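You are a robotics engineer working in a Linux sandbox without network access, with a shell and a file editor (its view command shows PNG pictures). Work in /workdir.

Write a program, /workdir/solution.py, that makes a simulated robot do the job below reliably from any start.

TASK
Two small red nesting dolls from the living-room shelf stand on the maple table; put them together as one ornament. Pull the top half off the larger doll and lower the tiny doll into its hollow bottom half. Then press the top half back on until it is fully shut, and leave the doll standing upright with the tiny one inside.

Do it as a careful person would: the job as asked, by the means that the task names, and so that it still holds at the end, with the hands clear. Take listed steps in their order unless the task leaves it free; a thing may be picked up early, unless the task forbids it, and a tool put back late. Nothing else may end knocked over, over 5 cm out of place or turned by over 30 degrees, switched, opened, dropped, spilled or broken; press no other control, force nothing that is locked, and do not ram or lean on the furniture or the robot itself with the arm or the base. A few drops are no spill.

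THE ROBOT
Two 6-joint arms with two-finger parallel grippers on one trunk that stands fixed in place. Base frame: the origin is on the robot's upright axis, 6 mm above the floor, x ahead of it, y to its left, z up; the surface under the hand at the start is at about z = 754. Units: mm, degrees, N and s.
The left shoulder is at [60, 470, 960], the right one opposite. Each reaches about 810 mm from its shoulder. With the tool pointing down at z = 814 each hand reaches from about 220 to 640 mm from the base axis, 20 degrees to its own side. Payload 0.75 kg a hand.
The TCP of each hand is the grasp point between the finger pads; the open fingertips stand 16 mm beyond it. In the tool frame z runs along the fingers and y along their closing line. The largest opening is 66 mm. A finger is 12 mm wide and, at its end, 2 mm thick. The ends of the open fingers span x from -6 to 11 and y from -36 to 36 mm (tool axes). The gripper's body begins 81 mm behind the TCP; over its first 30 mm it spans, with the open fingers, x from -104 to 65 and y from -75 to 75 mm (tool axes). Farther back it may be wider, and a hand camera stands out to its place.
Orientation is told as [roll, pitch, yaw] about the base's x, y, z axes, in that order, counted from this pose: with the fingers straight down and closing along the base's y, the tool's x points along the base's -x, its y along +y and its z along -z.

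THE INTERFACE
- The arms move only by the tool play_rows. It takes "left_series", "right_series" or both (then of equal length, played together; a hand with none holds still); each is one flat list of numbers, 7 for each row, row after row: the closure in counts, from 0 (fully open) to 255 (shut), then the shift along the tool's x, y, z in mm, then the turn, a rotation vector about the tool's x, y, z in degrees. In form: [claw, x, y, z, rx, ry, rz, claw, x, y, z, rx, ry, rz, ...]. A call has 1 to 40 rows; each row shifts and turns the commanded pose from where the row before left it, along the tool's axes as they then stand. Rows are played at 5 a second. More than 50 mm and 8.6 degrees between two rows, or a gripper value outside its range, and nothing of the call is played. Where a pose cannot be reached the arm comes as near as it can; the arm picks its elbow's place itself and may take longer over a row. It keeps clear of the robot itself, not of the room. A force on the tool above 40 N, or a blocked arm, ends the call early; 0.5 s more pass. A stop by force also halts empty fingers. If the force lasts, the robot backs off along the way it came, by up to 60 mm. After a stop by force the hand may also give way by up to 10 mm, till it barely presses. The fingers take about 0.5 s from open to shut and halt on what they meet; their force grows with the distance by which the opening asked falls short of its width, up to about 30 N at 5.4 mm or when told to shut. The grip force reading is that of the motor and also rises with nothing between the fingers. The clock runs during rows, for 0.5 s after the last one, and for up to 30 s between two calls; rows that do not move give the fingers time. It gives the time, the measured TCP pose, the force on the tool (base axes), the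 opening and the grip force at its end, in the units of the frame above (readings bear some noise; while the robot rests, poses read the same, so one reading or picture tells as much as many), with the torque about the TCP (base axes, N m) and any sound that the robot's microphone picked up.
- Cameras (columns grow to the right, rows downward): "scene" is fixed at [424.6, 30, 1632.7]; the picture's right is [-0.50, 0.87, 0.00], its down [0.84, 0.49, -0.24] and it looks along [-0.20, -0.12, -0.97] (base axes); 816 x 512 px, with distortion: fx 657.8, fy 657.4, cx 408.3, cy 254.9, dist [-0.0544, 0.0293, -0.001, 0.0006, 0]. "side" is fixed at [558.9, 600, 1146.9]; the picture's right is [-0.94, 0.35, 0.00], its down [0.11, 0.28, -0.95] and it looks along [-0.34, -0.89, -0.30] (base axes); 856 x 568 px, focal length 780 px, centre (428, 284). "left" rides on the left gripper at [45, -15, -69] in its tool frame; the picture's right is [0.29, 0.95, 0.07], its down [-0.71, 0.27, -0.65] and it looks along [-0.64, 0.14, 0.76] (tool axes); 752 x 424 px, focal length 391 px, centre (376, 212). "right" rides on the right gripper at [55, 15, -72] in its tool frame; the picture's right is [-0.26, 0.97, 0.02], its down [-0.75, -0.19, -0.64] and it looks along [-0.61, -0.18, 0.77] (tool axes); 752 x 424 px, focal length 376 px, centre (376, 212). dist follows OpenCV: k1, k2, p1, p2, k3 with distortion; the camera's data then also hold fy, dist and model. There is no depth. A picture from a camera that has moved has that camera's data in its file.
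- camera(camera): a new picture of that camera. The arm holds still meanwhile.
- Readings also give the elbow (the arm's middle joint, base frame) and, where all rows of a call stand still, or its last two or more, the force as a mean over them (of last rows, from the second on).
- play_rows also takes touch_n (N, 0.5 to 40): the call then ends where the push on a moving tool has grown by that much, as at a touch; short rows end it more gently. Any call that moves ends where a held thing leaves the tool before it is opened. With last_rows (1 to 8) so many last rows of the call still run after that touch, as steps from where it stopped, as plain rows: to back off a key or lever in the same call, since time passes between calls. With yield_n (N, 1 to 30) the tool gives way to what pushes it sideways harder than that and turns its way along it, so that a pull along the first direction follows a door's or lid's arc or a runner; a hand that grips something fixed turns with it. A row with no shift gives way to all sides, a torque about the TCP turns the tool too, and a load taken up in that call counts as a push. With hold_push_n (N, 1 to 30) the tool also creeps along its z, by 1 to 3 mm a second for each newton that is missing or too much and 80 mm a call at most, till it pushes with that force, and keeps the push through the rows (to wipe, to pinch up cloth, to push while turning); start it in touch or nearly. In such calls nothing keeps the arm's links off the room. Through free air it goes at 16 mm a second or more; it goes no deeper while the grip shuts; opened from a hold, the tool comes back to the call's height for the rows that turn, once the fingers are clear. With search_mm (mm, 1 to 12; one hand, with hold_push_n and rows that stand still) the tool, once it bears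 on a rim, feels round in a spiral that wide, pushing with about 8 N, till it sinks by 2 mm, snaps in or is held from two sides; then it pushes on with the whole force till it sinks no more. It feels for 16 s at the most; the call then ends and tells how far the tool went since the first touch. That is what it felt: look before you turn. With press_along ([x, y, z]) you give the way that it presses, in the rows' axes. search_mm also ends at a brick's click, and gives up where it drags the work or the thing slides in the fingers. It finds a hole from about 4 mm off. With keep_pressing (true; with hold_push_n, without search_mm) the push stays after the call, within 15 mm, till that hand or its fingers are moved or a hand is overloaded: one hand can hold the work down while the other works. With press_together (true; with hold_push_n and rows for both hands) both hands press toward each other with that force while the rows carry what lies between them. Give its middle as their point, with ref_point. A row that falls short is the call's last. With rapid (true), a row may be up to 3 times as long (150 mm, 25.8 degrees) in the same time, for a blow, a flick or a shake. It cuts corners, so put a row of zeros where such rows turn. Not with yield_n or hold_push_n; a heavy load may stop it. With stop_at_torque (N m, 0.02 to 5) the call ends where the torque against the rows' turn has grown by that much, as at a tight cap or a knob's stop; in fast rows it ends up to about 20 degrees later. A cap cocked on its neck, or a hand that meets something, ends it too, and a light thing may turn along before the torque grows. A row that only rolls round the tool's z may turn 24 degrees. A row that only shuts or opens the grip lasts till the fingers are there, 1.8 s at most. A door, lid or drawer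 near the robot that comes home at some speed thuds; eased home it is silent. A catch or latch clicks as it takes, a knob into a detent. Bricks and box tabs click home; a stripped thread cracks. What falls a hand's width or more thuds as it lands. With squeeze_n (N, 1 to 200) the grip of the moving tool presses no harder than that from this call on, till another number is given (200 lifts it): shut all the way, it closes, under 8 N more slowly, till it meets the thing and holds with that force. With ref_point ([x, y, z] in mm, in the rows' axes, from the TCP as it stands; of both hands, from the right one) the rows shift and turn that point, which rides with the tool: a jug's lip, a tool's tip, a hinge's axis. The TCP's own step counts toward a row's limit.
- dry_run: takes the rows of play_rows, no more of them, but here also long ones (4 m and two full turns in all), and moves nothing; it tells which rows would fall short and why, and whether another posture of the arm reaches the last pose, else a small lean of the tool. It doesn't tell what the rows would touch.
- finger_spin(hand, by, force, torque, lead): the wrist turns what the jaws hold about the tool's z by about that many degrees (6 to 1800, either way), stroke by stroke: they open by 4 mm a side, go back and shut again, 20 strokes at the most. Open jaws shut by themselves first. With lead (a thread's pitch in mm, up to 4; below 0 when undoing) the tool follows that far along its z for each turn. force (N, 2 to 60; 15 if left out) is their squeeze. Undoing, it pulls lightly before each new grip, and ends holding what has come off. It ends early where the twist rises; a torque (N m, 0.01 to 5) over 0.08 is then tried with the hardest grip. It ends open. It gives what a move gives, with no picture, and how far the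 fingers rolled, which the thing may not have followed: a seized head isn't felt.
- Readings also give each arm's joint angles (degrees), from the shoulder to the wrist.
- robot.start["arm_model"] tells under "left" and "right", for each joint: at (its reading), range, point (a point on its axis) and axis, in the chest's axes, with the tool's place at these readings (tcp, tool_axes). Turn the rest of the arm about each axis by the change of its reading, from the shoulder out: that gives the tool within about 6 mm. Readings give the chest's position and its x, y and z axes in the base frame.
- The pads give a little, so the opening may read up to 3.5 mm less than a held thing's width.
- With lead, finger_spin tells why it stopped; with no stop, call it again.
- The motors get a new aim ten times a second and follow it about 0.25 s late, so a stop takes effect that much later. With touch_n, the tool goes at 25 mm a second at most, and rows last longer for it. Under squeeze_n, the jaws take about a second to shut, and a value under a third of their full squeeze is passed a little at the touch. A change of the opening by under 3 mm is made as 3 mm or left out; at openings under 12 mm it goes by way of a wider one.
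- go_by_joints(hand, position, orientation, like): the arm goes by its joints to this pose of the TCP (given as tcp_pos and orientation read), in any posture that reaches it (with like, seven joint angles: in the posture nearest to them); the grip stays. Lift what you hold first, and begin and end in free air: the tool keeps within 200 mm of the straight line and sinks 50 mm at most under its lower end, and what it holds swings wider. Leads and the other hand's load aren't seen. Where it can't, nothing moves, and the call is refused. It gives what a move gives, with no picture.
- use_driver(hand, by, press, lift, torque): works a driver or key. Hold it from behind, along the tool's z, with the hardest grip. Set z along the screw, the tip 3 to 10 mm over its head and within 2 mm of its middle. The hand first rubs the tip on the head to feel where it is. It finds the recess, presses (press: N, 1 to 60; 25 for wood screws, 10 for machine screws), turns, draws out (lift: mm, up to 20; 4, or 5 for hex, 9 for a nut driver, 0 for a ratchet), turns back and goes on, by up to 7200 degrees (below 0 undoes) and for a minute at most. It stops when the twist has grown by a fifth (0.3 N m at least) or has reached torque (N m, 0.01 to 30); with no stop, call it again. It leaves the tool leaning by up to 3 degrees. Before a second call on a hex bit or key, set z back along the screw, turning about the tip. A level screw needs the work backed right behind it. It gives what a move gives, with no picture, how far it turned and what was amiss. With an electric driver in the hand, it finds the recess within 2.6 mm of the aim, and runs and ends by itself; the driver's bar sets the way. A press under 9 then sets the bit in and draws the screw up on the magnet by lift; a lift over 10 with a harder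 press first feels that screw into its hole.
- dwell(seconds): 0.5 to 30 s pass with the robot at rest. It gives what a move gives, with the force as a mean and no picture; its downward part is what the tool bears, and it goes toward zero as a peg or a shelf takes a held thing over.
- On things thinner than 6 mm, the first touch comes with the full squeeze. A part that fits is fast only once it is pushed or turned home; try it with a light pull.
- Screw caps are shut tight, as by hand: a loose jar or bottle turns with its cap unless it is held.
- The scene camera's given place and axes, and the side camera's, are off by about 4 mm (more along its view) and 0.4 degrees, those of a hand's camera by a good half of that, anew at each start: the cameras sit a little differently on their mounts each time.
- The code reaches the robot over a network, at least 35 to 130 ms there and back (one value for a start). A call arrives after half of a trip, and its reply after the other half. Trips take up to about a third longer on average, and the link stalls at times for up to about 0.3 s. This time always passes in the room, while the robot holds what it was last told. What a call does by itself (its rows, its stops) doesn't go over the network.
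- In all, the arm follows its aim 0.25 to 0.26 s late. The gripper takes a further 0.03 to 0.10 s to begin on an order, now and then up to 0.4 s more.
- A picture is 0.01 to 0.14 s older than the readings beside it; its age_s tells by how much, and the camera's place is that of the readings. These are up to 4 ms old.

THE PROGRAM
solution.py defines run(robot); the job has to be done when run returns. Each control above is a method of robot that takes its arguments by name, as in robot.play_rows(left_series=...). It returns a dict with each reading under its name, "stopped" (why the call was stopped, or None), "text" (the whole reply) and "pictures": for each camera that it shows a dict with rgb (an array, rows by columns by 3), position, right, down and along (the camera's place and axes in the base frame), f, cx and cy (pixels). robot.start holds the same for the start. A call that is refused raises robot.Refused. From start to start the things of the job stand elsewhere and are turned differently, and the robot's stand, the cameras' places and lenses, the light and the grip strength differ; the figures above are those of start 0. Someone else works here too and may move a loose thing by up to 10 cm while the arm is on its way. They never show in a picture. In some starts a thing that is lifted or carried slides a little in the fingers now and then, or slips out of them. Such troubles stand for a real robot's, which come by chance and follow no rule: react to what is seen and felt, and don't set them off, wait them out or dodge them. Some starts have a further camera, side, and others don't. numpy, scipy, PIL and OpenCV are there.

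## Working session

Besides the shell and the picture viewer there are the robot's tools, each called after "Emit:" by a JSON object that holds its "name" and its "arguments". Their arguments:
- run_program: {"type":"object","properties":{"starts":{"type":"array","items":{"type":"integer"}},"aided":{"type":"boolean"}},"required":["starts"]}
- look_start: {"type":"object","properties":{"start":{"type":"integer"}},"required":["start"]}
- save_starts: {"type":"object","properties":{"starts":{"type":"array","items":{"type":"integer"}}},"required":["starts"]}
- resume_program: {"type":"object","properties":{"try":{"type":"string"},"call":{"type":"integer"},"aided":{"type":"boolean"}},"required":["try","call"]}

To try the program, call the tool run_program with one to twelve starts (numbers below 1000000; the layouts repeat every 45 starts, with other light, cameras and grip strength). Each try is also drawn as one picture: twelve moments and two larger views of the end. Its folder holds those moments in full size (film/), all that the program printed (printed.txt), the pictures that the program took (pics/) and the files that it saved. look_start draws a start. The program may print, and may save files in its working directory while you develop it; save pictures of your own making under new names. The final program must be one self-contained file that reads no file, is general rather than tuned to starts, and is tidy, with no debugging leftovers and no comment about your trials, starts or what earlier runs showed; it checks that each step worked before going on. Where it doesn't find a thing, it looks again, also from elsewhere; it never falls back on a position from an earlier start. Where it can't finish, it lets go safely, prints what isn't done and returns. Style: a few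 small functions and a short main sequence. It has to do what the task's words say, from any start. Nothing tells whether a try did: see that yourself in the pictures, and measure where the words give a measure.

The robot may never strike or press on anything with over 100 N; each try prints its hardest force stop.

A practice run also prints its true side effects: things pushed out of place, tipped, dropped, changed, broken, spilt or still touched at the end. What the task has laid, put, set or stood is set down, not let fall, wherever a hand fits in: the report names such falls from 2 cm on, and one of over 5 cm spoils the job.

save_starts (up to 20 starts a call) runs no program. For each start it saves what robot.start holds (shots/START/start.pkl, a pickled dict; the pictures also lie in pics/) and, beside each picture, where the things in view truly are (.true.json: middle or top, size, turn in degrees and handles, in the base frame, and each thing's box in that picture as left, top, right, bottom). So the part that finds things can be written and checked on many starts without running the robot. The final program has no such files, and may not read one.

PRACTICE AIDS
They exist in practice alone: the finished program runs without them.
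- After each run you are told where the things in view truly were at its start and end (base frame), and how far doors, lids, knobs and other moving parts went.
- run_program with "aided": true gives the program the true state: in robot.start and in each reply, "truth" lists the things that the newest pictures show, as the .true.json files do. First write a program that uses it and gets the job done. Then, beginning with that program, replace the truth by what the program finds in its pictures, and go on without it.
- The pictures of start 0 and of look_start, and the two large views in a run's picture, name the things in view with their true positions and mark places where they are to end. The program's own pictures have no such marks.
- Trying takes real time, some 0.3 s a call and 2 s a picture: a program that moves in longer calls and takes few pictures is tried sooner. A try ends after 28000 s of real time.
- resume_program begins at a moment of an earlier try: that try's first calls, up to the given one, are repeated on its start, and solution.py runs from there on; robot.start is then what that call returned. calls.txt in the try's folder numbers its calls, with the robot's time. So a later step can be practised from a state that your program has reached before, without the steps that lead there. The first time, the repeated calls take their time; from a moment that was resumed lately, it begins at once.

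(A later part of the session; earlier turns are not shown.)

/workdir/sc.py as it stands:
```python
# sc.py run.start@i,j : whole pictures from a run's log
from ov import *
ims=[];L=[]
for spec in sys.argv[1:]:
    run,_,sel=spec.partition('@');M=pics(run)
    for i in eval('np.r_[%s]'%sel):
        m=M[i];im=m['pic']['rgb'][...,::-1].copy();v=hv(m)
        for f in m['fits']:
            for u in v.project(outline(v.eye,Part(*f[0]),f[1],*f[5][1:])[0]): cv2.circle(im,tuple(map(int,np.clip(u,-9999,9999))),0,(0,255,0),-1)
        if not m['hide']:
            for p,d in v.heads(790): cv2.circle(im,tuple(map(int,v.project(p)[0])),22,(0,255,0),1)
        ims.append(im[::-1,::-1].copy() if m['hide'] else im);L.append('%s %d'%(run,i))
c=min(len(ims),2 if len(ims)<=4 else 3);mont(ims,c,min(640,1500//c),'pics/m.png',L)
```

View /workdir/pics/m.png

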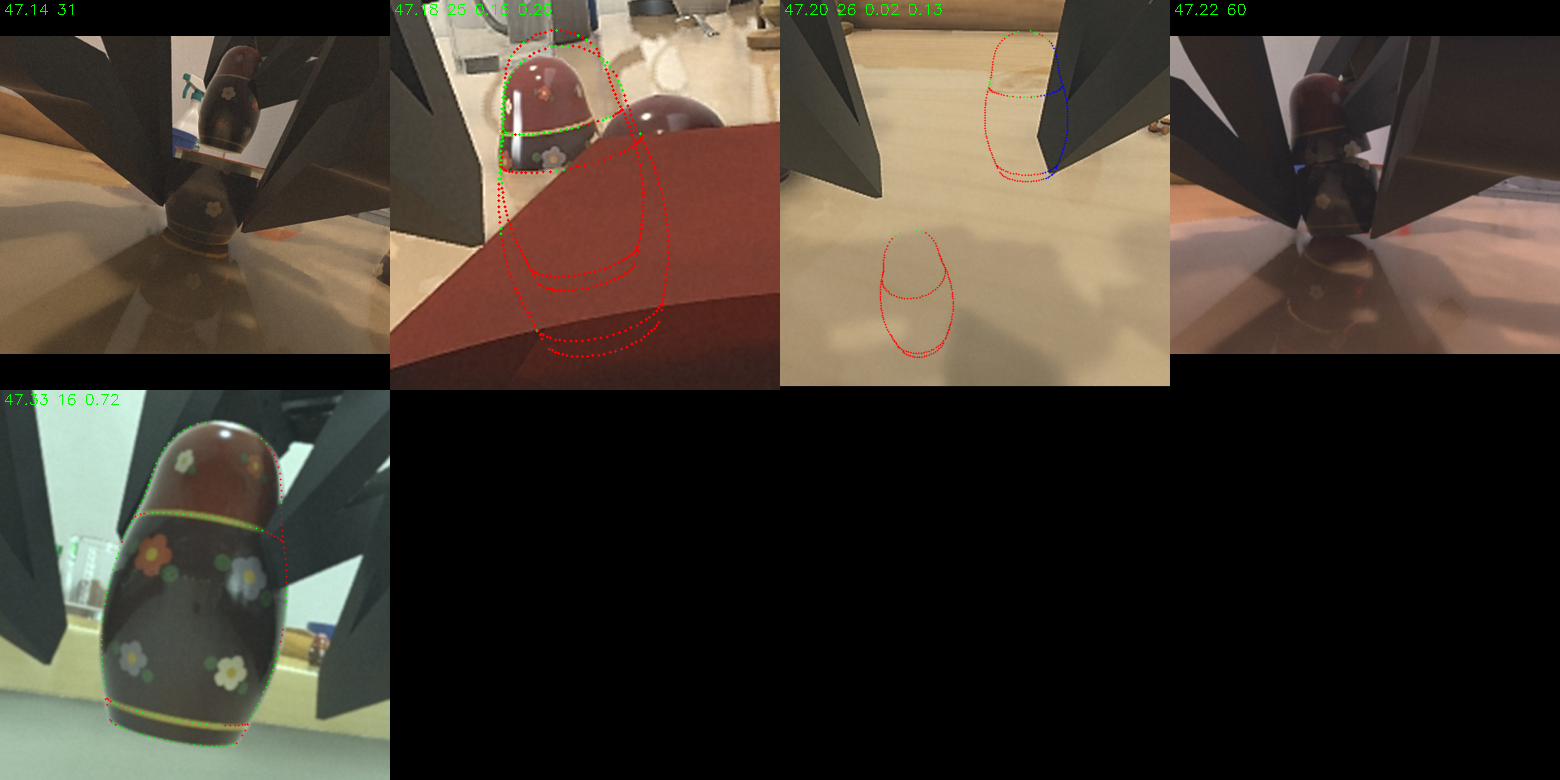

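```bash
cd /workdir && ./L 47.33 'pic 14' 24 | cut -c1-130; echo; ./L 47.22 'pic 35' 24 | cut -c1-150; echo; ./L 47.14 'light tiny' 22 | cut -c1-150; python3 sc.py 47.22@36,37,38 47.14@30
```

```text
 . pic 14 sec[494,-86,771]/1 sma[570,-616,782]/0 top[494,-86,799]/1
 . fit larger doll 0.74 [490.3 -89.5 752.1] moved [-0.4 2.0 1.7] tilt [1.3 -1.2] H 59.9
 . l 92.3 [485.1 -83.1 781.7] w 52.1 F [-13 14 9]
 . l 93.3 [487.5 -82.0 781.6] w 52.1 F [3 -3 -3]
 . pic 15 sec[494,-86,771]/1 sma[570,-616,782]/0 top[494,-86,799]/1
 . fit larger doll 0.76 [490.6 -88.4 753.5] moved [0.3 1.1 1.4] tilt [-0.1 -1.1] H 59.9
 . l 94.6 [487.1 -83.1 780.3] w 52.1 F [7 -6 -4]
 . l 96.0 [488.2 -81.8 777.6] w 52.1 F [-3 1 4]
 . pic 16 sec[494,-86,771]/1 sma[570,-616,782]/0 top[494,-86,799]/1
 . fit larger doll 0.72 [490.2 -88.5 753.6] moved [-0.4 -0.1 0.1] tilt [0.1 -0.7] H 59.9
 HEARD pop,thud,thud 102.1
 . l 102.1 [487.0 -81.9 776.4] w 29.4 F [-4 2 4]
 light larger doll -4.2
Trouble: the left hand has no good hold of the larger doll
 > recover
 . l 103.3 [487.3 -81.7 776.4] w 43.4 F [-2 1 2]
 . l 105.7 [483.9 -63.4 803.1] w 43.4 F [15 -17 -11]
 . l 107.3 [476.9 -43.5 844.0] w 43.4 F [13 -14 -10]
 . l 108.9 [475.1 -42.1 889.9] w 43.4 F [-2 2 -8]
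 . l 114.3 [299.9 282.2 997.1] w 43.4 F [10 -9 1]
 . l 115.3 [300.5 282.9 997.3] w 43.4 F [6 -6 2]
 . l 116.3 [300.6 280.3 989.0] w 43.4 F [-5 4 -1]
 > set_down [571.4 -674.9 760.0] 10
 > carry [564.5 -681.5 754.1] 10 58

 . pic 35 sec[425,53,772]/0 sma[425,53,807]/1 top[469,-26,773]/0
 . pic 36 sec[425,53,772]/0 sma[425,53,807]/1 top[469,-26,773]/0
 . fit tiny doll 0.78 [426.3 53.5 790.0] moved [-0.0 -0.6 -0.2] tilt [-0.0 -0.2] H 52.6
 . held [21.5 -2.1 26.4] [-5.2 0.5] 16.8
 . fit bottom half 0.86 [425.9 53.1 758.1] moved [-0.4 -0.3 0.2] tilt [-0.2 0.7] H 52.6
 . fit tiny doll 0.68 [424.3 41.1 793.1] moved [-0.3 -0.1 0.2] tilt [-3.3 0.3] H 52.6
 H [0.1 -0.0 8.3] [-1 -1] 0.68 0.48 W [0.0 0.2 8.1] [0 -1] 0.78 0.86 = [0.0 0.1 8.2] sec[425,53,772]/0 sma[425,53,807]/1 top[469,-26,773]/0
 . r 132.0 [426.0 49.0 814.2] w 16.8 F [-13 -15 6]
 . r 133.8 [426.0 48.7 803.9] w 16.8 F [-11 -12 6]
 sink room 10.6 short -1.1
 . pic 37 sec[425,53,772]/0 sma[425,52,786]/1 top[469,-26,773]/0
 . r 135.1 [427.9 49.5 805.0] w 31.8 F [-5 -7 6]
 . r 137.5 [426.7 31.7 831.8] w 31.8 F [15 16 -10]
 . r 139.3 [425.4 13.7 874.1] w 31.8 F [15 15 -8]
 . pic 38 sec[427,52,774]/16 sma[428,49,781]/16 top[469,-26,773]/0
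 head 0.07
 > find top half
 . pic 39 sec[427,52,774]/16 sma[428,49,781]/16 top[469,-26,773]/0
 survey
 . r 140.7 [424.4 12.8 889.5] w 31.8 F [-2 -1 -9]
 . r 145.3 [298.5 -280.1 995.0] w 31.8 F [11 8 0]
 . pic 40 sec[427,52,774]/16 sma[428,49,781]/16 top[469,-26,773]/0
 survey [459 -32 21] top [459 -31]
 > take right top half [459.1 -31.5 760.0] 80

 light tiny doll -0.3
 . r 113.4 [448.6 -118.4 787.6] w 18.6 F [3 2 0]
 took H 54.0 w 18.6 bias [-0.3 -3.6 -5.5]
 > bring 18
 > carry [420.7 -39.1 751.5] 75 44.4
 . r 115.4 [448.1 -118.2 830.9] w 18.6 F [10 6 -10]
 . r 117.2 [419.3 -44.8 827.3] w 18.6 F [-10 -11 4]
 . pic 26 sec[411,8,768]/1 sma[421,-39,814]/1 top[335,-32,770]/0
 . pic 27 sec[411,8,768]/1 sma[421,-39,814]/1 top[335,-32,770]/0
 . fit tiny doll 0.87 [419.4 -39.9 793.9] moved [-0.4 0.5 -0.1] tilt [-1.0 2.0] H 54.0
 . held [19.3 0.2 27.6] [0.0 -1.4] 18.6
 . fit bottom half 0.77 [407.0 9.9 751.0] moved [-1.3 2.6 -0.5] tilt [-0.9 3.5] H 54.0
 . fit tiny doll 0.80 [411.0 -49.2 798.7] moved [-2.3 0.9 -0.1] tilt [-3.9 -0.4] H 54.0
 H [8.5 -49.5 18.2] [-4 0] 0.80 0.73 W [9.9 -50.4 18.5] [0 -2] 0.87 0.77 = [9.3 -51.3 18.7] sec[411,8,768]/1 sma[421,-39,814]/1 top[335,-32,770]/0
 . r 120.4 [408.5 5.6 823.0] w 18.6 F [-10 -11 6]
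 . r 121.4 [410.9 6.1 826.0] w 18.6 F [-7 -4 -1]
 > hover 8 1.5
 . pic 28 sec[411,8,768]/1 sma[412,13,814]/1 top[335,-32,770]/0
 . pic 29 sec[411,8,768]/1 sma[412,13,814]/1 top[335,-32,770]/0
 . fit tiny doll 0.78 [410.7 11.0 792.5] moved [0.2 -0.1 -0.1] tilt [-2.9 2.9] H 54.0
 . held [19.4 -0.0 27.7] [-0.4 0.6] 18.6
 . fit bottom half 0.81 [407.5 7.1 750.6] moved [-1.0 -3.6 0.1] tilt [-1.1 3.0] H 54.0
```

View /workdir/pics/m.png

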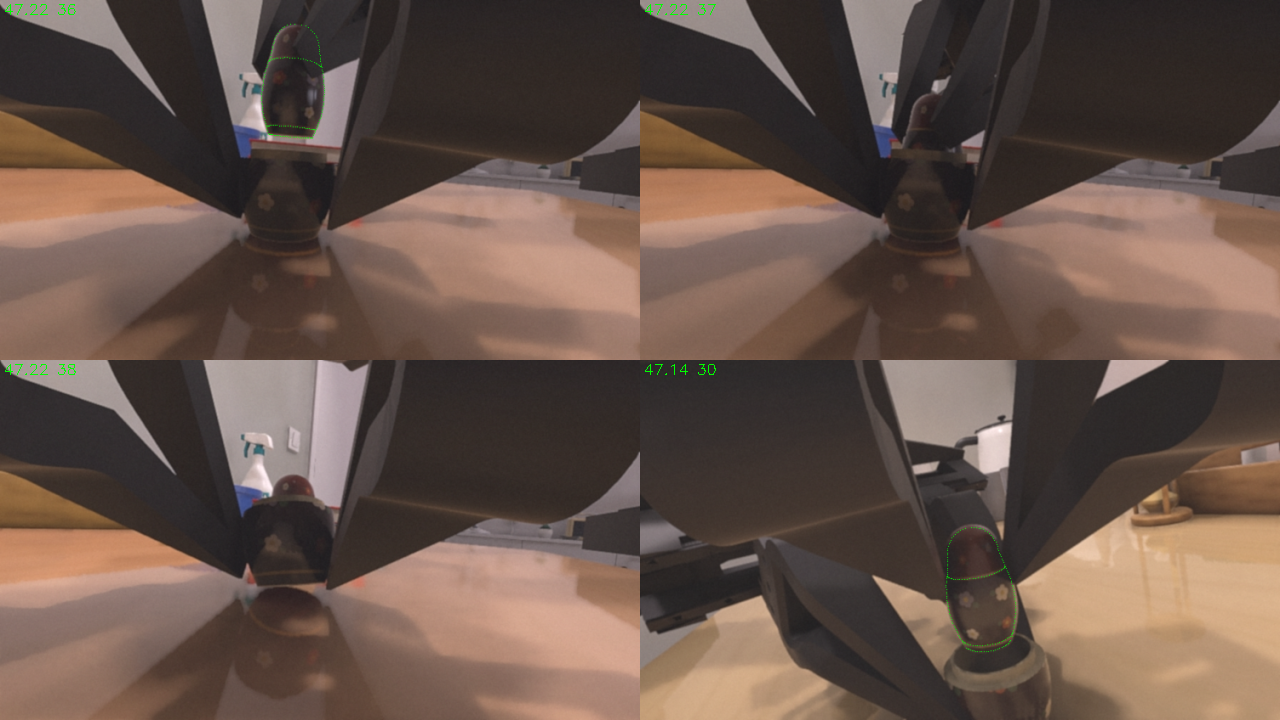

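```bash
cd /workdir && cat src/5_job.py
```

```text
# ---------------------------------------------------------------- finding

USUAL_SIZE, USUAL_TABLE = 55.0, 760.0  # first guesses only; both are then measured
GOOD_FIT, FAIR_FIT = 0.6, 0.39  # scores that tell what a thing is, and where a known one is
# Poses high at an arm's own side (x, y and heading for the right one), its camera on the table.
LOOKOUTS = [(300, -280, 45), (420, -380, 90), (330, -520, -30)]


def rise(arm):
    arm.go(np.r_[arm.pos[:2], max(arm.pos[2], USUAL_TABLE + 130)], arm.axes)


def stand_by(arm, lookout=LOOKOUTS[0]):
    x, y, heading = lookout
    rise(arm)
    arm.go(np.array([x, y * arm.side, USUAL_TABLE + 230]), attitude(heading * arm.side, 90), 40)


class Finder:
    """Keeps track of the dolls' size and of where their parts are."""

    def __init__(self, robot):
        self.link = Link(robot, self.listen)
        self.holder, self.worker = self.arms = [Arm(self.link, "left"), Arm(self.link, "right")]
        self.size, self.sized = USUAL_SIZE, False  # the larger doll's height
        self.parts = {DOLL, TINY}  # what there is apart from each other
        self.places, self.misses = {}, []  # where parts were last seen, and sought in vain
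        self.joined = True  # whether the top is fast on the cup

    def listen(self, sounds):
        """The halves part with a pop and go home with a snap, though either may go unheard."""
        if "pop" in sounds or "snap" in sounds:
            self.joined = sounds.rfind("snap") > sounds.rfind("pop")

    def views(self):
        """Pictures of the table: from the scene camera, then also from the free hands elsewhere."""
        yield View(self.link.picture("scene"))
        for lookout, arm in product(LOOKOUTS, self.arms):
            if not arm.part:
                stand_by(arm, lookout)
                yield View(self.link.picture("scene"))
                yield arm.look()

    def unlikeness(self, part, place, diameter):
        """How badly a red spot suits a part, by its size and by where the part was before."""
        odd_size = ((diameter / (0.45 * part.scale * self.size) - 1) / 0.15) ** 2
        moved = norm(place - self.places.get(part, place))
        missed = sum(what is part and norm(place - where) < 20 for what, where in self.misses)
        remote = moved > 400 or min(norm(place - arm.shoulder) for arm in self.arms) > 800
        return min(odd_size, 3) + np.sqrt(moved / 20) + 2 * missed + 9 * remote

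    def survey(self, view):
        """Notes the places of the loose parts that a picture shows, and returns these parts."""
        parts = list(self.parts - {CUP} - {arm.part for arm in self.arms})
        spots = [(head - 30 * UP, diameter) for head, diameter in view.heads(USUAL_TABLE + 30)
                 if CUP not in self.parts or norm((head - self.places[CUP]) * FLAT) > 20]
        costs = np.full((len(parts), len(spots) + 2), 9.0)
        for (i, part), (rank, spot) in product(enumerate(parts), enumerate(spots)):
            costs[i, rank] = self.unlikeness(part, *spot) + rank / 2
        found = {part: spots[k][0] for part, k in zip(parts, linear_sum_assignment(costs)[1]) if k < len(spots)}
        print("   survey", *[np.r_[p[:2], d].round().astype(int) for p, d in spots], *["%s %s" % (k.name[:3], v[:2].astype(int)) for k, v in found.items()])  # DEBUG
        self.places.update(found)
        return set(found)

    def find(self, *parts):
        missing = set(parts)
        for view in self.views():
            missing -= self.survey(view)
            if not missing:
                return
        self.misses.clear()
        raise Trouble(f"the {missing.pop().name} is nowhere to be seen")

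    def see(self, arm, part, guess, doubt):
        """Finds a part with a hand's camera, searching more widely if need be."""
        view = arm.look()
        fit = view.fit(part, self.size, guess.p, guess.R, doubt)
        if fit.score < 0.5:
            fit = best([fit, view.fit(part, self.size, guess.p, guess.R, 2 * doubt)])
        if fit.score < FAIR_FIT:
            raise Trouble(f"the {arm.name} camera does not show the {part.name} where it should be")
        return fit

    def look_at(self, arm, part, place, heading):
        """Brings a hand's camera near a place and sees how the part stands or lies there."""
        if strain(arm, place, heading, WORKER_PITCH) > 100:
            raise Trouble(f"the {part.name} is out of reach")
        guess, R, rise = place + arm.bias, attitude(heading, 66), 40 * part.scale
        arm.open()
        arm.go(guess + turn("z", heading) @ (-80, 0, 80) - R @ TIP, R)
        if part is self.worker.part:
            return self.see(arm, part, Fit(0, guess, arm.tilt), 40)
        view = arm.look()
        fits = [view.fit(part, self.size, guess, arm.tilt, 45, rise)]
        if fits[0].score < 0.75:
            for bearing in range(0, 360, 30):
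                R = arm.tilt @ turn("ZY", [bearing, part.lying])
                length = (part.high - part.low - 0.2) * R[:, 2] * FLAT
                p = guess + part.scale * self.size * (0.3 * UP - length)
                fits.append(view.fit(part, self.size, p, R, 40, rise))
        fit = best([fits[0]._replace(score=fits[0].score + 0.05)] + fits[1:])
        if fit.score < GOOD_FIT:
            self.misses.append((part, place))
            raise Trouble(f"the {part.name} is not where it was")
        return fit

    def tiny_in_cup(self):
        return self.holder.look().shows_head(raised(self.holder.load, SEAM * self.size + 7).p)


# ---------------------------------------------------------------- taking and setting down

# A point of the tool is put so high on a part's axis; R is the tool's axes in the part's.
Grip = namedtuple("Grip", "point height R")
# The stages of closing in: the hand's offset (tool axes) and lean, its tolerance, the fit's doubt.
APPROACH = [((12, 0, -45), 13, 4, 20), ((-2, 0, -4), 0, 2, 10)] + 3 * [((0, 0, 0), 0, 0.9, 5)]
SQUEEZE = {DOLL: 200, TOP: 200, CUP: 200, TINY: 18}


def grip_pose(fit, grip, offset=(0, 0, 0), lean=0):
    R = fit.R @ grip.R @ turn("y", lean)
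    return raised(fit, grip.height).p + R @ np.subtract(offset, grip.point), R


class Handler(Finder):
    """Takes parts, carries them and stands them on the table."""

    above_seam = 2.5  # where the worker grips the larger doll

    def close_in(self, arm, part, fit, grip, stages):
        """Brings the open fingers round a part, looking anew at each stage, and shuts them lightly."""
        cramped = arm is self.worker and part not in self.parts  # between the holder's fingers
        arm.open(BELLY * part.scale * self.size + (7 if cramped else 17))
        for offset, lean, within, doubt in stages:
            arm.reach(*grip_pose(fit, grip, offset, lean), within)
            fit = self.see(arm, part, fit, doubt)
            if norm(grip_pose(fit, grip)[0] - arm.pos) < 1.3:
                break
        arm.shut(8)
        return fit

    def measure(self, arm, fit, R):
        """Gauges the larger doll's belly between the fingers' pads, since a picture has no scale."""
        for _ in range(3):
            fit = self.close_in(arm, DOLL, fit, Grip((4, 0, 10), 0.33 * self.size, R), APPROACH[2 * self.sized:3])
            change = (arm.width + PAD_GIVE) / BELLY - self.size
            print("   caliper", arm.name, arm.width, "H %.1f" % (self.size + change))  # DEBUG
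            if abs(change) > 10:
                break
            self.size, self.sized = self.size + change, True
            arm.open(BELLY * self.size + 17)
            fit = self.see(arm, DOLL, fit, 15)
            if abs(change) < 1.4:
                return fit
        self.size, self.sized = USUAL_SIZE, False
        raise Trouble("the fingers have missed the larger doll")

    def grasp(self, arm, part, fit, grip, stages):
        fit = self.close_in(arm, part, fit, grip, stages)
        print('   light', part.name, '%.1f' % (arm.width + PAD_GIVE - BELLY * part.scale * self.size))  # DEBUG
        if not -3 < arm.width + PAD_GIVE - BELLY * part.scale * self.size < 4.5:
            raise Trouble(f"the {arm.name} hand has no good hold of the {part.name}")
        arm.shut(SQUEEZE[part])
        arm.part, arm.load = part, fit

    def take(self, arm, part, place, heading):
        """Grips a standing part: the holder below the seam, the worker above it."""
        R = attitude(heading, HOLDER_PITCH if arm is self.holder else WORKER_PITCH)
        fit, stages = self.look_at(arm, part, place, heading), APPROACH
        self.require_standing(arm, part, fit)
        arm.failures.append((place, heading))
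        if not self.sized:
            fit, stages = self.measure(arm, fit, R), APPROACH[2:]
        if arm is self.holder:
            grip = Grip(TIP - (0, 0, 0.7), 0.3 * self.size - 10.3, R)
        else:
            heights = {DOLL: SEAM * self.size + self.above_seam, TOP: 3.5, TINY: 0.47 * TINY.scale * self.size}
            grip = Grip(TIP + (1, 0, -1), heights[part], R)
        self.grasp(arm, part, fit, grip, stages)
        arm.bias, arm.tilt = arm.load.p - place, arm.load.R
        arm.failures.pop()

    def check_load(self, view):
        """Sees how the worker's load now sits in the fingers."""
        arm = self.worker
        fit = view.fit(arm.part, self.size, arm.load.p, arm.load.R, 8)
        if fit.score < GOOD_FIT:
            raise Trouble(f"the {arm.part.name} has slid in the {arm.name} hand")
        arm.load = fit
        print("      . held", arm.held.p, np.degrees(np.cross(UP, attitude(0, WORKER_PITCH) @ arm.held.R[:, 2]))[:2], arm.width)  # DEBUG
        return fit

    def upright(self, place, heading):
        """The worker's pose that holds its load upright at a place, leaning by 8 degrees at most."""
        arm = self.worker
        R = arm.tilt @ attitude(heading, WORKER_PITCH)
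        lean = np.degrees(np.cross(R @ arm.held.R[:, 2], arm.tilt[:, 2]))
        R = matrix(lean * 8 / max(norm(lean), 8)) @ R
        return place - R @ arm.held.p, R

    def carry(self, place, heading, lift):
        """Lifts the worker's load and brings it over a place as this arm reads it."""
        arm = self.worker
        arm.reach(arm.pos + (place[2] + lift - arm.load.p[2]) * UP, arm.axes, 4)
        arm.go(*self.upright(place + lift * UP, heading), 20)

    def lower(self, p, R):
        """Lowers the worker toward a pose until its load is held up. Tells whether it was."""
        arm = self.worker
        arm.reach(p + 10 * UP, R, 3)
        for depth in range(-2, 17, 3):
            arm.go(p - depth * UP, R, 3, free=False)
            if arm.pos[2] > p[2] - depth + 2.5:
                arm.bear(0)
                return True
        arm.go(p, R)
        return False

    def set_down(self, place, heading):
        """Carries the worker's load to a place and lowers it. Tells whether it stands there."""
        arm = self.worker
        self.carry(place + arm.bias, heading, 58 if arm.part is DOLL else 48)
        with suppress(Trouble):
            self.check_load(arm.look())
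        borne = self.lower(*self.upright(place + arm.bias, heading))
        self.places[arm.part], arm.bias = place, arm.load.p - place
        return borne

    def others(self, part):
        """Discs for the other parts."""
        return np.vstack([NOTHING] + [disc(self.places[other], 17 * other.scale) for other in self.parts - {part}])

    def require_standing(self, arm, part, fit):
        """Where a part lies, begins to stand it up and has the step start over."""
        if stands(fit.R):
            return
        fit = fit._replace(p=fit.p - arm.bias)
        if self.holder.part and norm(self.holder.pos - fit.p) < 300:
            self.holder.let_go()
        free = [arm for arm in self.arms if not arm.part]
        for arm in free:
            stand_by(arm)
        self.stand_up(free, part, fit)
        raise Trouble(f"the {part.name} had fallen over")

    def stand_up(self, arms, part, fit):
        """Grips a lying part from its head's side and stands it up. Where no arm gets round to that
        side, turns it on the table so that one does."""
        place, bearing = np.r_[fit.p[:2], USUAL_TABLE], azimuth(fit.R)
        _, arm, facing, pitch = plan_lying(arms, place, bearing, self.others(part))
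        print("   lying %.1f" % _, arm.name, facing, pitch, "azimuth", bearing)  # DEBUG
        self.worker, self.holder = arm, self.arms[arm is self.arms[0]]
        height = 7 if part is TOP else 0.38 * part.scale * self.size
        grip = Grip((4, 0, 9), height, attitude(0, pitch - part.lying) @ turn("z", facing))
        fit = Fit(0, fit.p + arm.bias, arm.tilt @ turn("ZY", [bearing, part.lying]))
        p, R = grip_pose(fit, grip, (25, 0, -110))
        arm.go(p + 70 * UP, R)
        self.grasp(arm, part, fit, grip, [((25, 0, -110), 0, 6, 40), ((12, 0, -45), 0, 4, 20)] + APPROACH[1:])
        rest, lay = arm.pos, arm.axes
        arm.reach(rest + 45 * UP, lay, 4)
        spots = [place + turn("z", angle) @ (r, 0, 0) for angle, r in product(range(0, 360, 45), (0, 50))]
        if facing == 0 and pitch > 110:
            _, heading, spot = cheapest((*easiest_heading(arm, spot, self.others(part), NOTHING), spot) for spot in spots)
            self.set_down(spot, heading)
        else:
            _, by = cheapest((strain_at(arm, rest, turn("z", by) @ lay) + abs(by) / 100
                              + plan_lying(arms, place, bearing + by, self.others(part))[0], by)
                             for by in range(-150, 151, 15) if by)
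            self.lower(rest, turn("z", by) @ lay)
        arm.let_go()


# ---------------------------------------------------------------- the job

class Job(Handler):
    """The steps of the job. Each can be begun again after trouble."""

    def __init__(self, robot):
        super().__init__(robot)
        self.plan = self.home = self.home_heading = self.top_heading = None
        self.cup = None  # the bottom half as the worker sees it
        self.aloft = self.nested = False

    def note_halves(self, apart):
        self.parts = ({TOP, CUP} if apart else {DOLL}) | (set() if self.nested else {TINY})

    def heading_for(self, part, place, liked=None):
        holder_hand = footprint(self.plan.place, self.plan.holder_heading, WHOLE_HAND)
        return easiest_heading(self.worker, place, self.others(part),
                               holder_hand if self.holder.part else NOTHING, liked)

    def adopt(self, plan):
        self.plan, self.worker, self.holder = plan, plan.worker, plan.holder

    def put_aside(self):
        """Stands the worker's load on a free spot that is out of both hands' ways."""
        part, plan, view = self.worker.part, self.plan, View(self.link.picture("scene"))
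        self.survey(view)
        ways = [footprint(plan.place, plan.heading, HAND_AT_SEAM)]
        for other in self.parts - {part, CUP}:
            heading = self.heading_for(other, self.places[other], plan.heading)[1]
            ways += [footprint(self.places[other], heading, HAND_AT_TABLE), disc(self.places[other], 30)]
        options = []
        for angle, radius in product(range(0, 360, 30), (0, 60, 90)):
            spot = self.home + turn("z", angle) @ (radius, 0, 0)
            cost, heading = self.heading_for(part, spot, plan.heading)
            cost += crowding(disc(spot, 17), np.vstack(ways)) + view.clutter(spot) + radius / 100
            options.append((cost, heading, spot))
        _, heading, spot = cheapest(options)
        self.set_down(spot, heading)
        return heading

    def hold_halves(self):
        """Has the worker grip the top where it sits on the cup, and the holder the cup."""
        if self.holder.part:
            self.take(self.worker, TOP, self.plan.place + SEAM * self.size * UP, self.plan.heading)
        else:
            self.find(*self.parts)
            place = self.places[DOLL]
            self.adopt(make_plan(self.arms, place, None if self.nested else self.places[TINY], MEETING_PLACES))
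            heading = self.plan.heading if self.plan.place is place else self.heading_for(DOLL, place)[1]
            was_joined = self.joined
            self.take(self.worker, DOLL, place, heading)
            if self.home is None:
                self.home, self.home_heading = place, heading
            if was_joined and not self.joined:
                self.above_seam += 1.5
                raise Trouble("the fingers have gripped the seam")
            if self.plan.place is not place:
                self.aloft = not self.set_down(self.plan.place, self.plan.heading)
            self.take(self.holder, DOLL, self.plan.place, self.plan.holder_heading)
            self.holder.part = CUP
            with suppress(Trouble):
                self.holder.load = self.see(self.holder, DOLL, self.holder.load, 5)
            self.worker.part, self.worker.load = TOP, raised(self.worker.load, SEAM * self.size)
        self.cup = raised(self.check_load(self.worker.look()), -SEAM * self.size)._replace(R=self.worker.tilt)
        self.places[TOP] = self.places[CUP] = self.plan.place

    def fetch(self, part, liked):
        """Has the worker take a part. If that is awkward, the holder first leaves the cup."""
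        self.find(part)
        place = self.places[part]
        plan = plan_in_turn(self.arms, self.places[CUP], place)
        if self.holder.part and not self.aloft and self.heading_for(part, place)[0] > plan.cost + 2:
            self.holder.let_go()
        if not self.holder.part:
            for arm in self.arms:
                stand_by(arm)
            self.adopt(plan)
        self.take(self.worker, part, place, self.heading_for(part, place, liked)[1])
        if not self.holder.part:
            self.cup = Fit(0, plan.place + self.worker.bias, self.worker.tilt)
            self.carry(self.cup.p - turn("z", plan.heading) @ (70, 0, 0), plan.heading, 48)
            self.take(self.holder, CUP, plan.place, plan.holder_heading)

    def sightings(self, doubt):
        """For each hand's camera: its view, and in it the worker's load and the cup."""
        part, near, far = self.worker.part, self.worker.look(), self.holder.look()
        load = self.check_load(near)
        near.hide(outline(near.eye, part, self.size, load.p, load.R)[0])
        cup = near.fit(CUP, self.size, self.cup.p, self.cup.R, doubt)
        gap = load.p - (cup if cup.score > FAIR_FIT else self.cup).p
        far_cup = far.refine(CUP, self.size, self.holder.load.p, self.holder.load.R)
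        across = far_cup.R @ self.cup.R.T
        far_load = far.fit(part, self.size, far_cup.p + across @ gap, across @ load.R, 5)
        for a, b in ((load, cup), (far_load, far_cup)): DBG.append(" ".join(map(str, (b.R.T @ (a.p - raised(b, SEAM * self.size).p), rotvec(b.R.T @ a.R)[:2].round().astype(int), "%.2f %.2f" % (a.score, b.score)))))  # DEBUG
        sightings = [(view, *fits) for view, *fits in ((near, load, cup), (far, far_load, far_cup))
                     if all(fit.score > FAIR_FIT for fit in fits)]
        if not sightings:
            raise Trouble(f"neither hand sees the {part.name} at the bottom half")
        return sightings

    def offset(self, doubt=10):
        """How far the base of the worker's load is from the middle of the cup's seam.

        Each camera counts mostly across its line of sight; the last estimate fills in the rest."""
        seam, sightings = SEAM * self.size, self.sightings(doubt)
        weights = LEVEL * (2.2 / doubt) ** 2
        total = weights @ self.cup.R.T @ (self.worker.load.p - raised(self.cup, seam).p)
        for view, load, cup in sightings:
            sight = cup.R.T @ unit(load.p - view.eye)
            weight = LEVEL - 0.98 * np.outer(sight, sight)
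            weights += weight
            total += weight @ cup.R.T @ (load.p - raised(cup, seam).p)
        offset = np.linalg.solve(weights, total)
        print("    H", DBG[-1], "W", DBG[-2], "=", offset, _truth(_TR[0]))  # DEBUG
        self.cup = raised(self.cup._replace(p=self.worker.load.p - self.cup.R @ offset), -seam)
        return offset

    def over_cup(self, height):
        return self.upright(raised(self.cup, SEAM * self.size + height).p, self.plan.heading)

    def bring(self, height):
        """Carries the worker's load to the cup and then over it, so far above the seam."""
        arm = self.worker
        before, arm.tilt = turn("z", self.plan.holder_heading) @ (48, 0, 0), self.cup.R
        self.carry(self.cup.p + before, self.plan.heading, SEAM * self.size + 20)
        arm.reach(arm.pos + max(height - self.offset(25)[2], 0) * UP, arm.axes, 3)
        arm.reach(*self.over_cup(height), 2)

    def hover(self, height, within):
        """Centres the worker's load over the cup, its base so far above the seam."""
        for attempt in range(10):
            if norm((self.offset() - height * UP) * [1, 1, 0.5]) < within + attempt / 12:
                return
            self.worker.reach(*self.over_cup(height), 0.7 * within)
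        raise Trouble(f"the {self.worker.part.name} could not be centred over the bottom half")

    def pull(self):
        """Draws the halves apart, harder and harder, until they are seen to part or the grip slides."""
        arm = self.worker
        seat, R, width = arm.pos, arm.axes, arm.width
        for force in range(0, 30, 4):
            self.holder.bear(force / 2)
            arm.go(seat + 12 * UP, R, 4, push=-force, free=False)
            if force:
                self.holder.bear(0)
            if self.offset()[2] > 4:
                self.joined = False
                return
            if self.joined and arm.width < width - 1.8:
                break
        arm.bear(0)
        raise Trouble("the top did not come off")

    def crack(self):
        view, part = self.worker.look(), self.worker.part
        crack = view.crack(self.size, raised(self.check_load(view), (SEAM - part.low) * self.size))
        print("   crack %.2f" % crack)  # DEBUG
        return crack

    def press(self):
        """Presses the top down, harder and harder, until it is home or proves to sit on the lip."""
        miss = np.zeros(3)
        for force in range(0, 26, 5):
            self.worker.bear(force)
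            if not self.joined:
                miss = self.offset()
                if force >= 10 and miss[2] < 1.8 and self.crack() < 0.008 * force:
                    self.joined = True
            if self.joined or force >= 10 and miss[2] > LIP * self.size - 0.5:
                break
        self.worker.bear(5 * self.joined)
        return miss

    def require_shut(self):
        if not self.joined or self.worker.part and self.crack() > 0.3:
            self.joined = False
            raise Trouble("the top has come loose again")

    def open_doll(self):
        self.hold_halves()
        self.offset()  # DEBUG
        self.pull()
        self.note_halves(apart=True)
        self.top_heading = self.put_aside()
        self.worker.let_go()

    def sink(self):
        """Lowers the tiny doll as far into the cup as the fingers allow. Tells whether it went in."""
        arm = self.worker
        room = (arm.pos + arm.axes @ TIP - arm.load.p)[2] - LIP * self.size - 3
        arm.reach(*self.over_cup(0), 1.5)
        p, R = self.over_cup(-room)
        arm.go(p, R, 3, free=False)
        print("   sink room %.1f short %.1f" % (room, arm.pos[2] - p[2]))  # DEBUG
        self.holder.look()  # DEBUG
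        return arm.pos[2] - p[2] < room - 3

    def nest_tiny(self):
        self.fetch(TINY, self.plan.heading)
        self.bring(18)
        for _ in range(4):
            self.hover(8, 1.5)
            if self.sink():
                self.worker.let_go()
                self.places[TINY], self.nested = self.plan.place, self.tiny_in_cup()
                break
            self.worker.reach(*self.over_cup(12), 2)
        if not self.nested:
            raise Trouble("the tiny doll is not in the bottom half")
        self.note_halves(apart=True)

    def close_doll(self):
        if TOP in self.parts:
            self.fetch(TOP, self.top_heading)
            self.bring(24)
            self.hover(21, 2.5)
        else:
            self.hold_halves()
        descent = -4.5 * UP
        for _ in range(10):
            self.hover(LIP * self.size + 2.5, 0.8)
            self.worker.nudge(descent, free=False)
            miss = self.press()
            if self.joined:
                self.places[DOLL] = self.plan.place
                return self.note_halves(apart=False)
            descent[:2] = np.clip(descent[:2] - 0.4 * miss[:2], -1.5, 1.5)
        raise Trouble("the top does not go on")

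    def take_over(self):
        """The holder lets go and leaves the shut doll to the worker."""
        self.holder.open(self.holder.width + 14)
        self.worker.part, self.worker.load = DOLL, raised(self.worker.load, -SEAM * self.size)
        self.holder.part = None
        self.worker.bear(0)
        self.holder.let_go()

    def carry_home(self):
        stand_by(self.holder)
        self.set_down(self.home, self.heading_for(DOLL, self.home, self.home_heading)[1])
        self.aloft = False

    def leave_standing(self):
        """Leaves the shut doll where it stood, sees that it is upright and clears the hands."""
        arm = self.worker
        if self.holder.part:
            if not arm.part:
                self.hold_halves()
            self.require_shut()
            self.take_over()
        else:
            self.find(DOLL)
        place = self.places[DOLL]
        if norm(place - self.home) > 25:
            if not arm.part:
                self.take(arm, DOLL, place, self.heading_for(DOLL, place)[1])
            self.carry_home()
        self.require_shut()
        arm.let_go()
        heading = self.heading_for(DOLL, self.places[DOLL], arm.heading)[1]
        self.require_standing(arm, DOLL, self.look_at(arm, DOLL, self.places[DOLL], heading))
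        for arm in self.arms:
            stand_by(arm)
        self.require_shut()

    def free_worker(self):
        """Sets down the worker's load, if it has not been lost, and clears the free hands."""
        arm = self.worker
        if self.joined and arm.part and self.holder.part:
            self.take_over()
        elif arm.part is TOP and self.joined:
            arm.part, arm.load = DOLL, raised(arm.load, -SEAM * self.size)
        if not self.holder.part:
            self.holder.let_go()
            stand_by(self.holder)
        if arm.part in (TOP, TINY):
            self.note_halves(apart=True)
            self.put_aside()
        elif arm.part and (self.aloft or (arm.load.p - arm.bias)[2] > USUAL_TABLE + 8):
            self.carry_home()
        arm.look()  # DEBUG
        arm.let_go()
        stand_by(arm)

    def take_stock(self, afresh):
        """Sees what is on or in the held cup. The holder keeps it only where that helps."""
        view, cup = self.holder.look(), self.holder.load
        upright, covered = (view.fit(part, self.size, raised(cup, part.low * self.size).p, cup.R, 5).score > limit
                            for part, limit in ((CUP, FAIR_FIT), (TOP, 0.5)))
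        self.joined = self.joined and (covered or not upright)
        if not covered and norm((self.places[TINY] - self.plan.place) * FLAT) < 25:
            self.nested = self.nested or self.tiny_in_cup()
        self.note_halves(apart=not covered and not self.joined)
        if (afresh or covered or not upright) and not self.aloft:
            self.holder.let_go()
            stand_by(self.holder)

    def recover(self, afresh):
        """After trouble: frees the worker and finds out how far the job has got."""
        for arm in self.arms:
            arm.practice[:] = 0
            if arm.part and arm.width < 8:
                self.places[arm.part] = np.r_[(arm.load.p - arm.bias)[:2], USUAL_TABLE]
                arm.part = None
        if self.joined:
            self.note_halves(apart=False)
        self.free_worker()
        if self.holder.part:
            self.take_stock(afresh)
        elif DOLL in self.parts and not self.joined:
            place = self.places[TOP] = self.places[CUP] = self.places[DOLL]
            try:
                self.look_at(self.worker, DOLL, place, self.heading_for(DOLL, place)[1])
            except Trouble:
                self.note_halves(apart=True)


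def run(robot):
    job = Job(robot)
    for attempt in range(10):
        try:
            if attempt:
                job.recover(afresh=attempt % 3 == 0)
            if DOLL in job.parts and not job.nested:
                job.open_doll()
            if not job.nested:
                job.nest_tiny()
            if not job.joined:
                job.close_doll()
            job.leave_standing()
            print("Done: the doll stands shut, with the tiny one inside.")
            return
        except Trouble as trouble:
            print(f"Trouble: {trouble}")
    with suppress(Trouble):
        job.recover(afresh=True)
    print("Not done:", "the tiny doll is not inside the larger one." if not job.nested else
          "the top is not shut." if not job.joined else "the doll was not seen standing in its place.")
```

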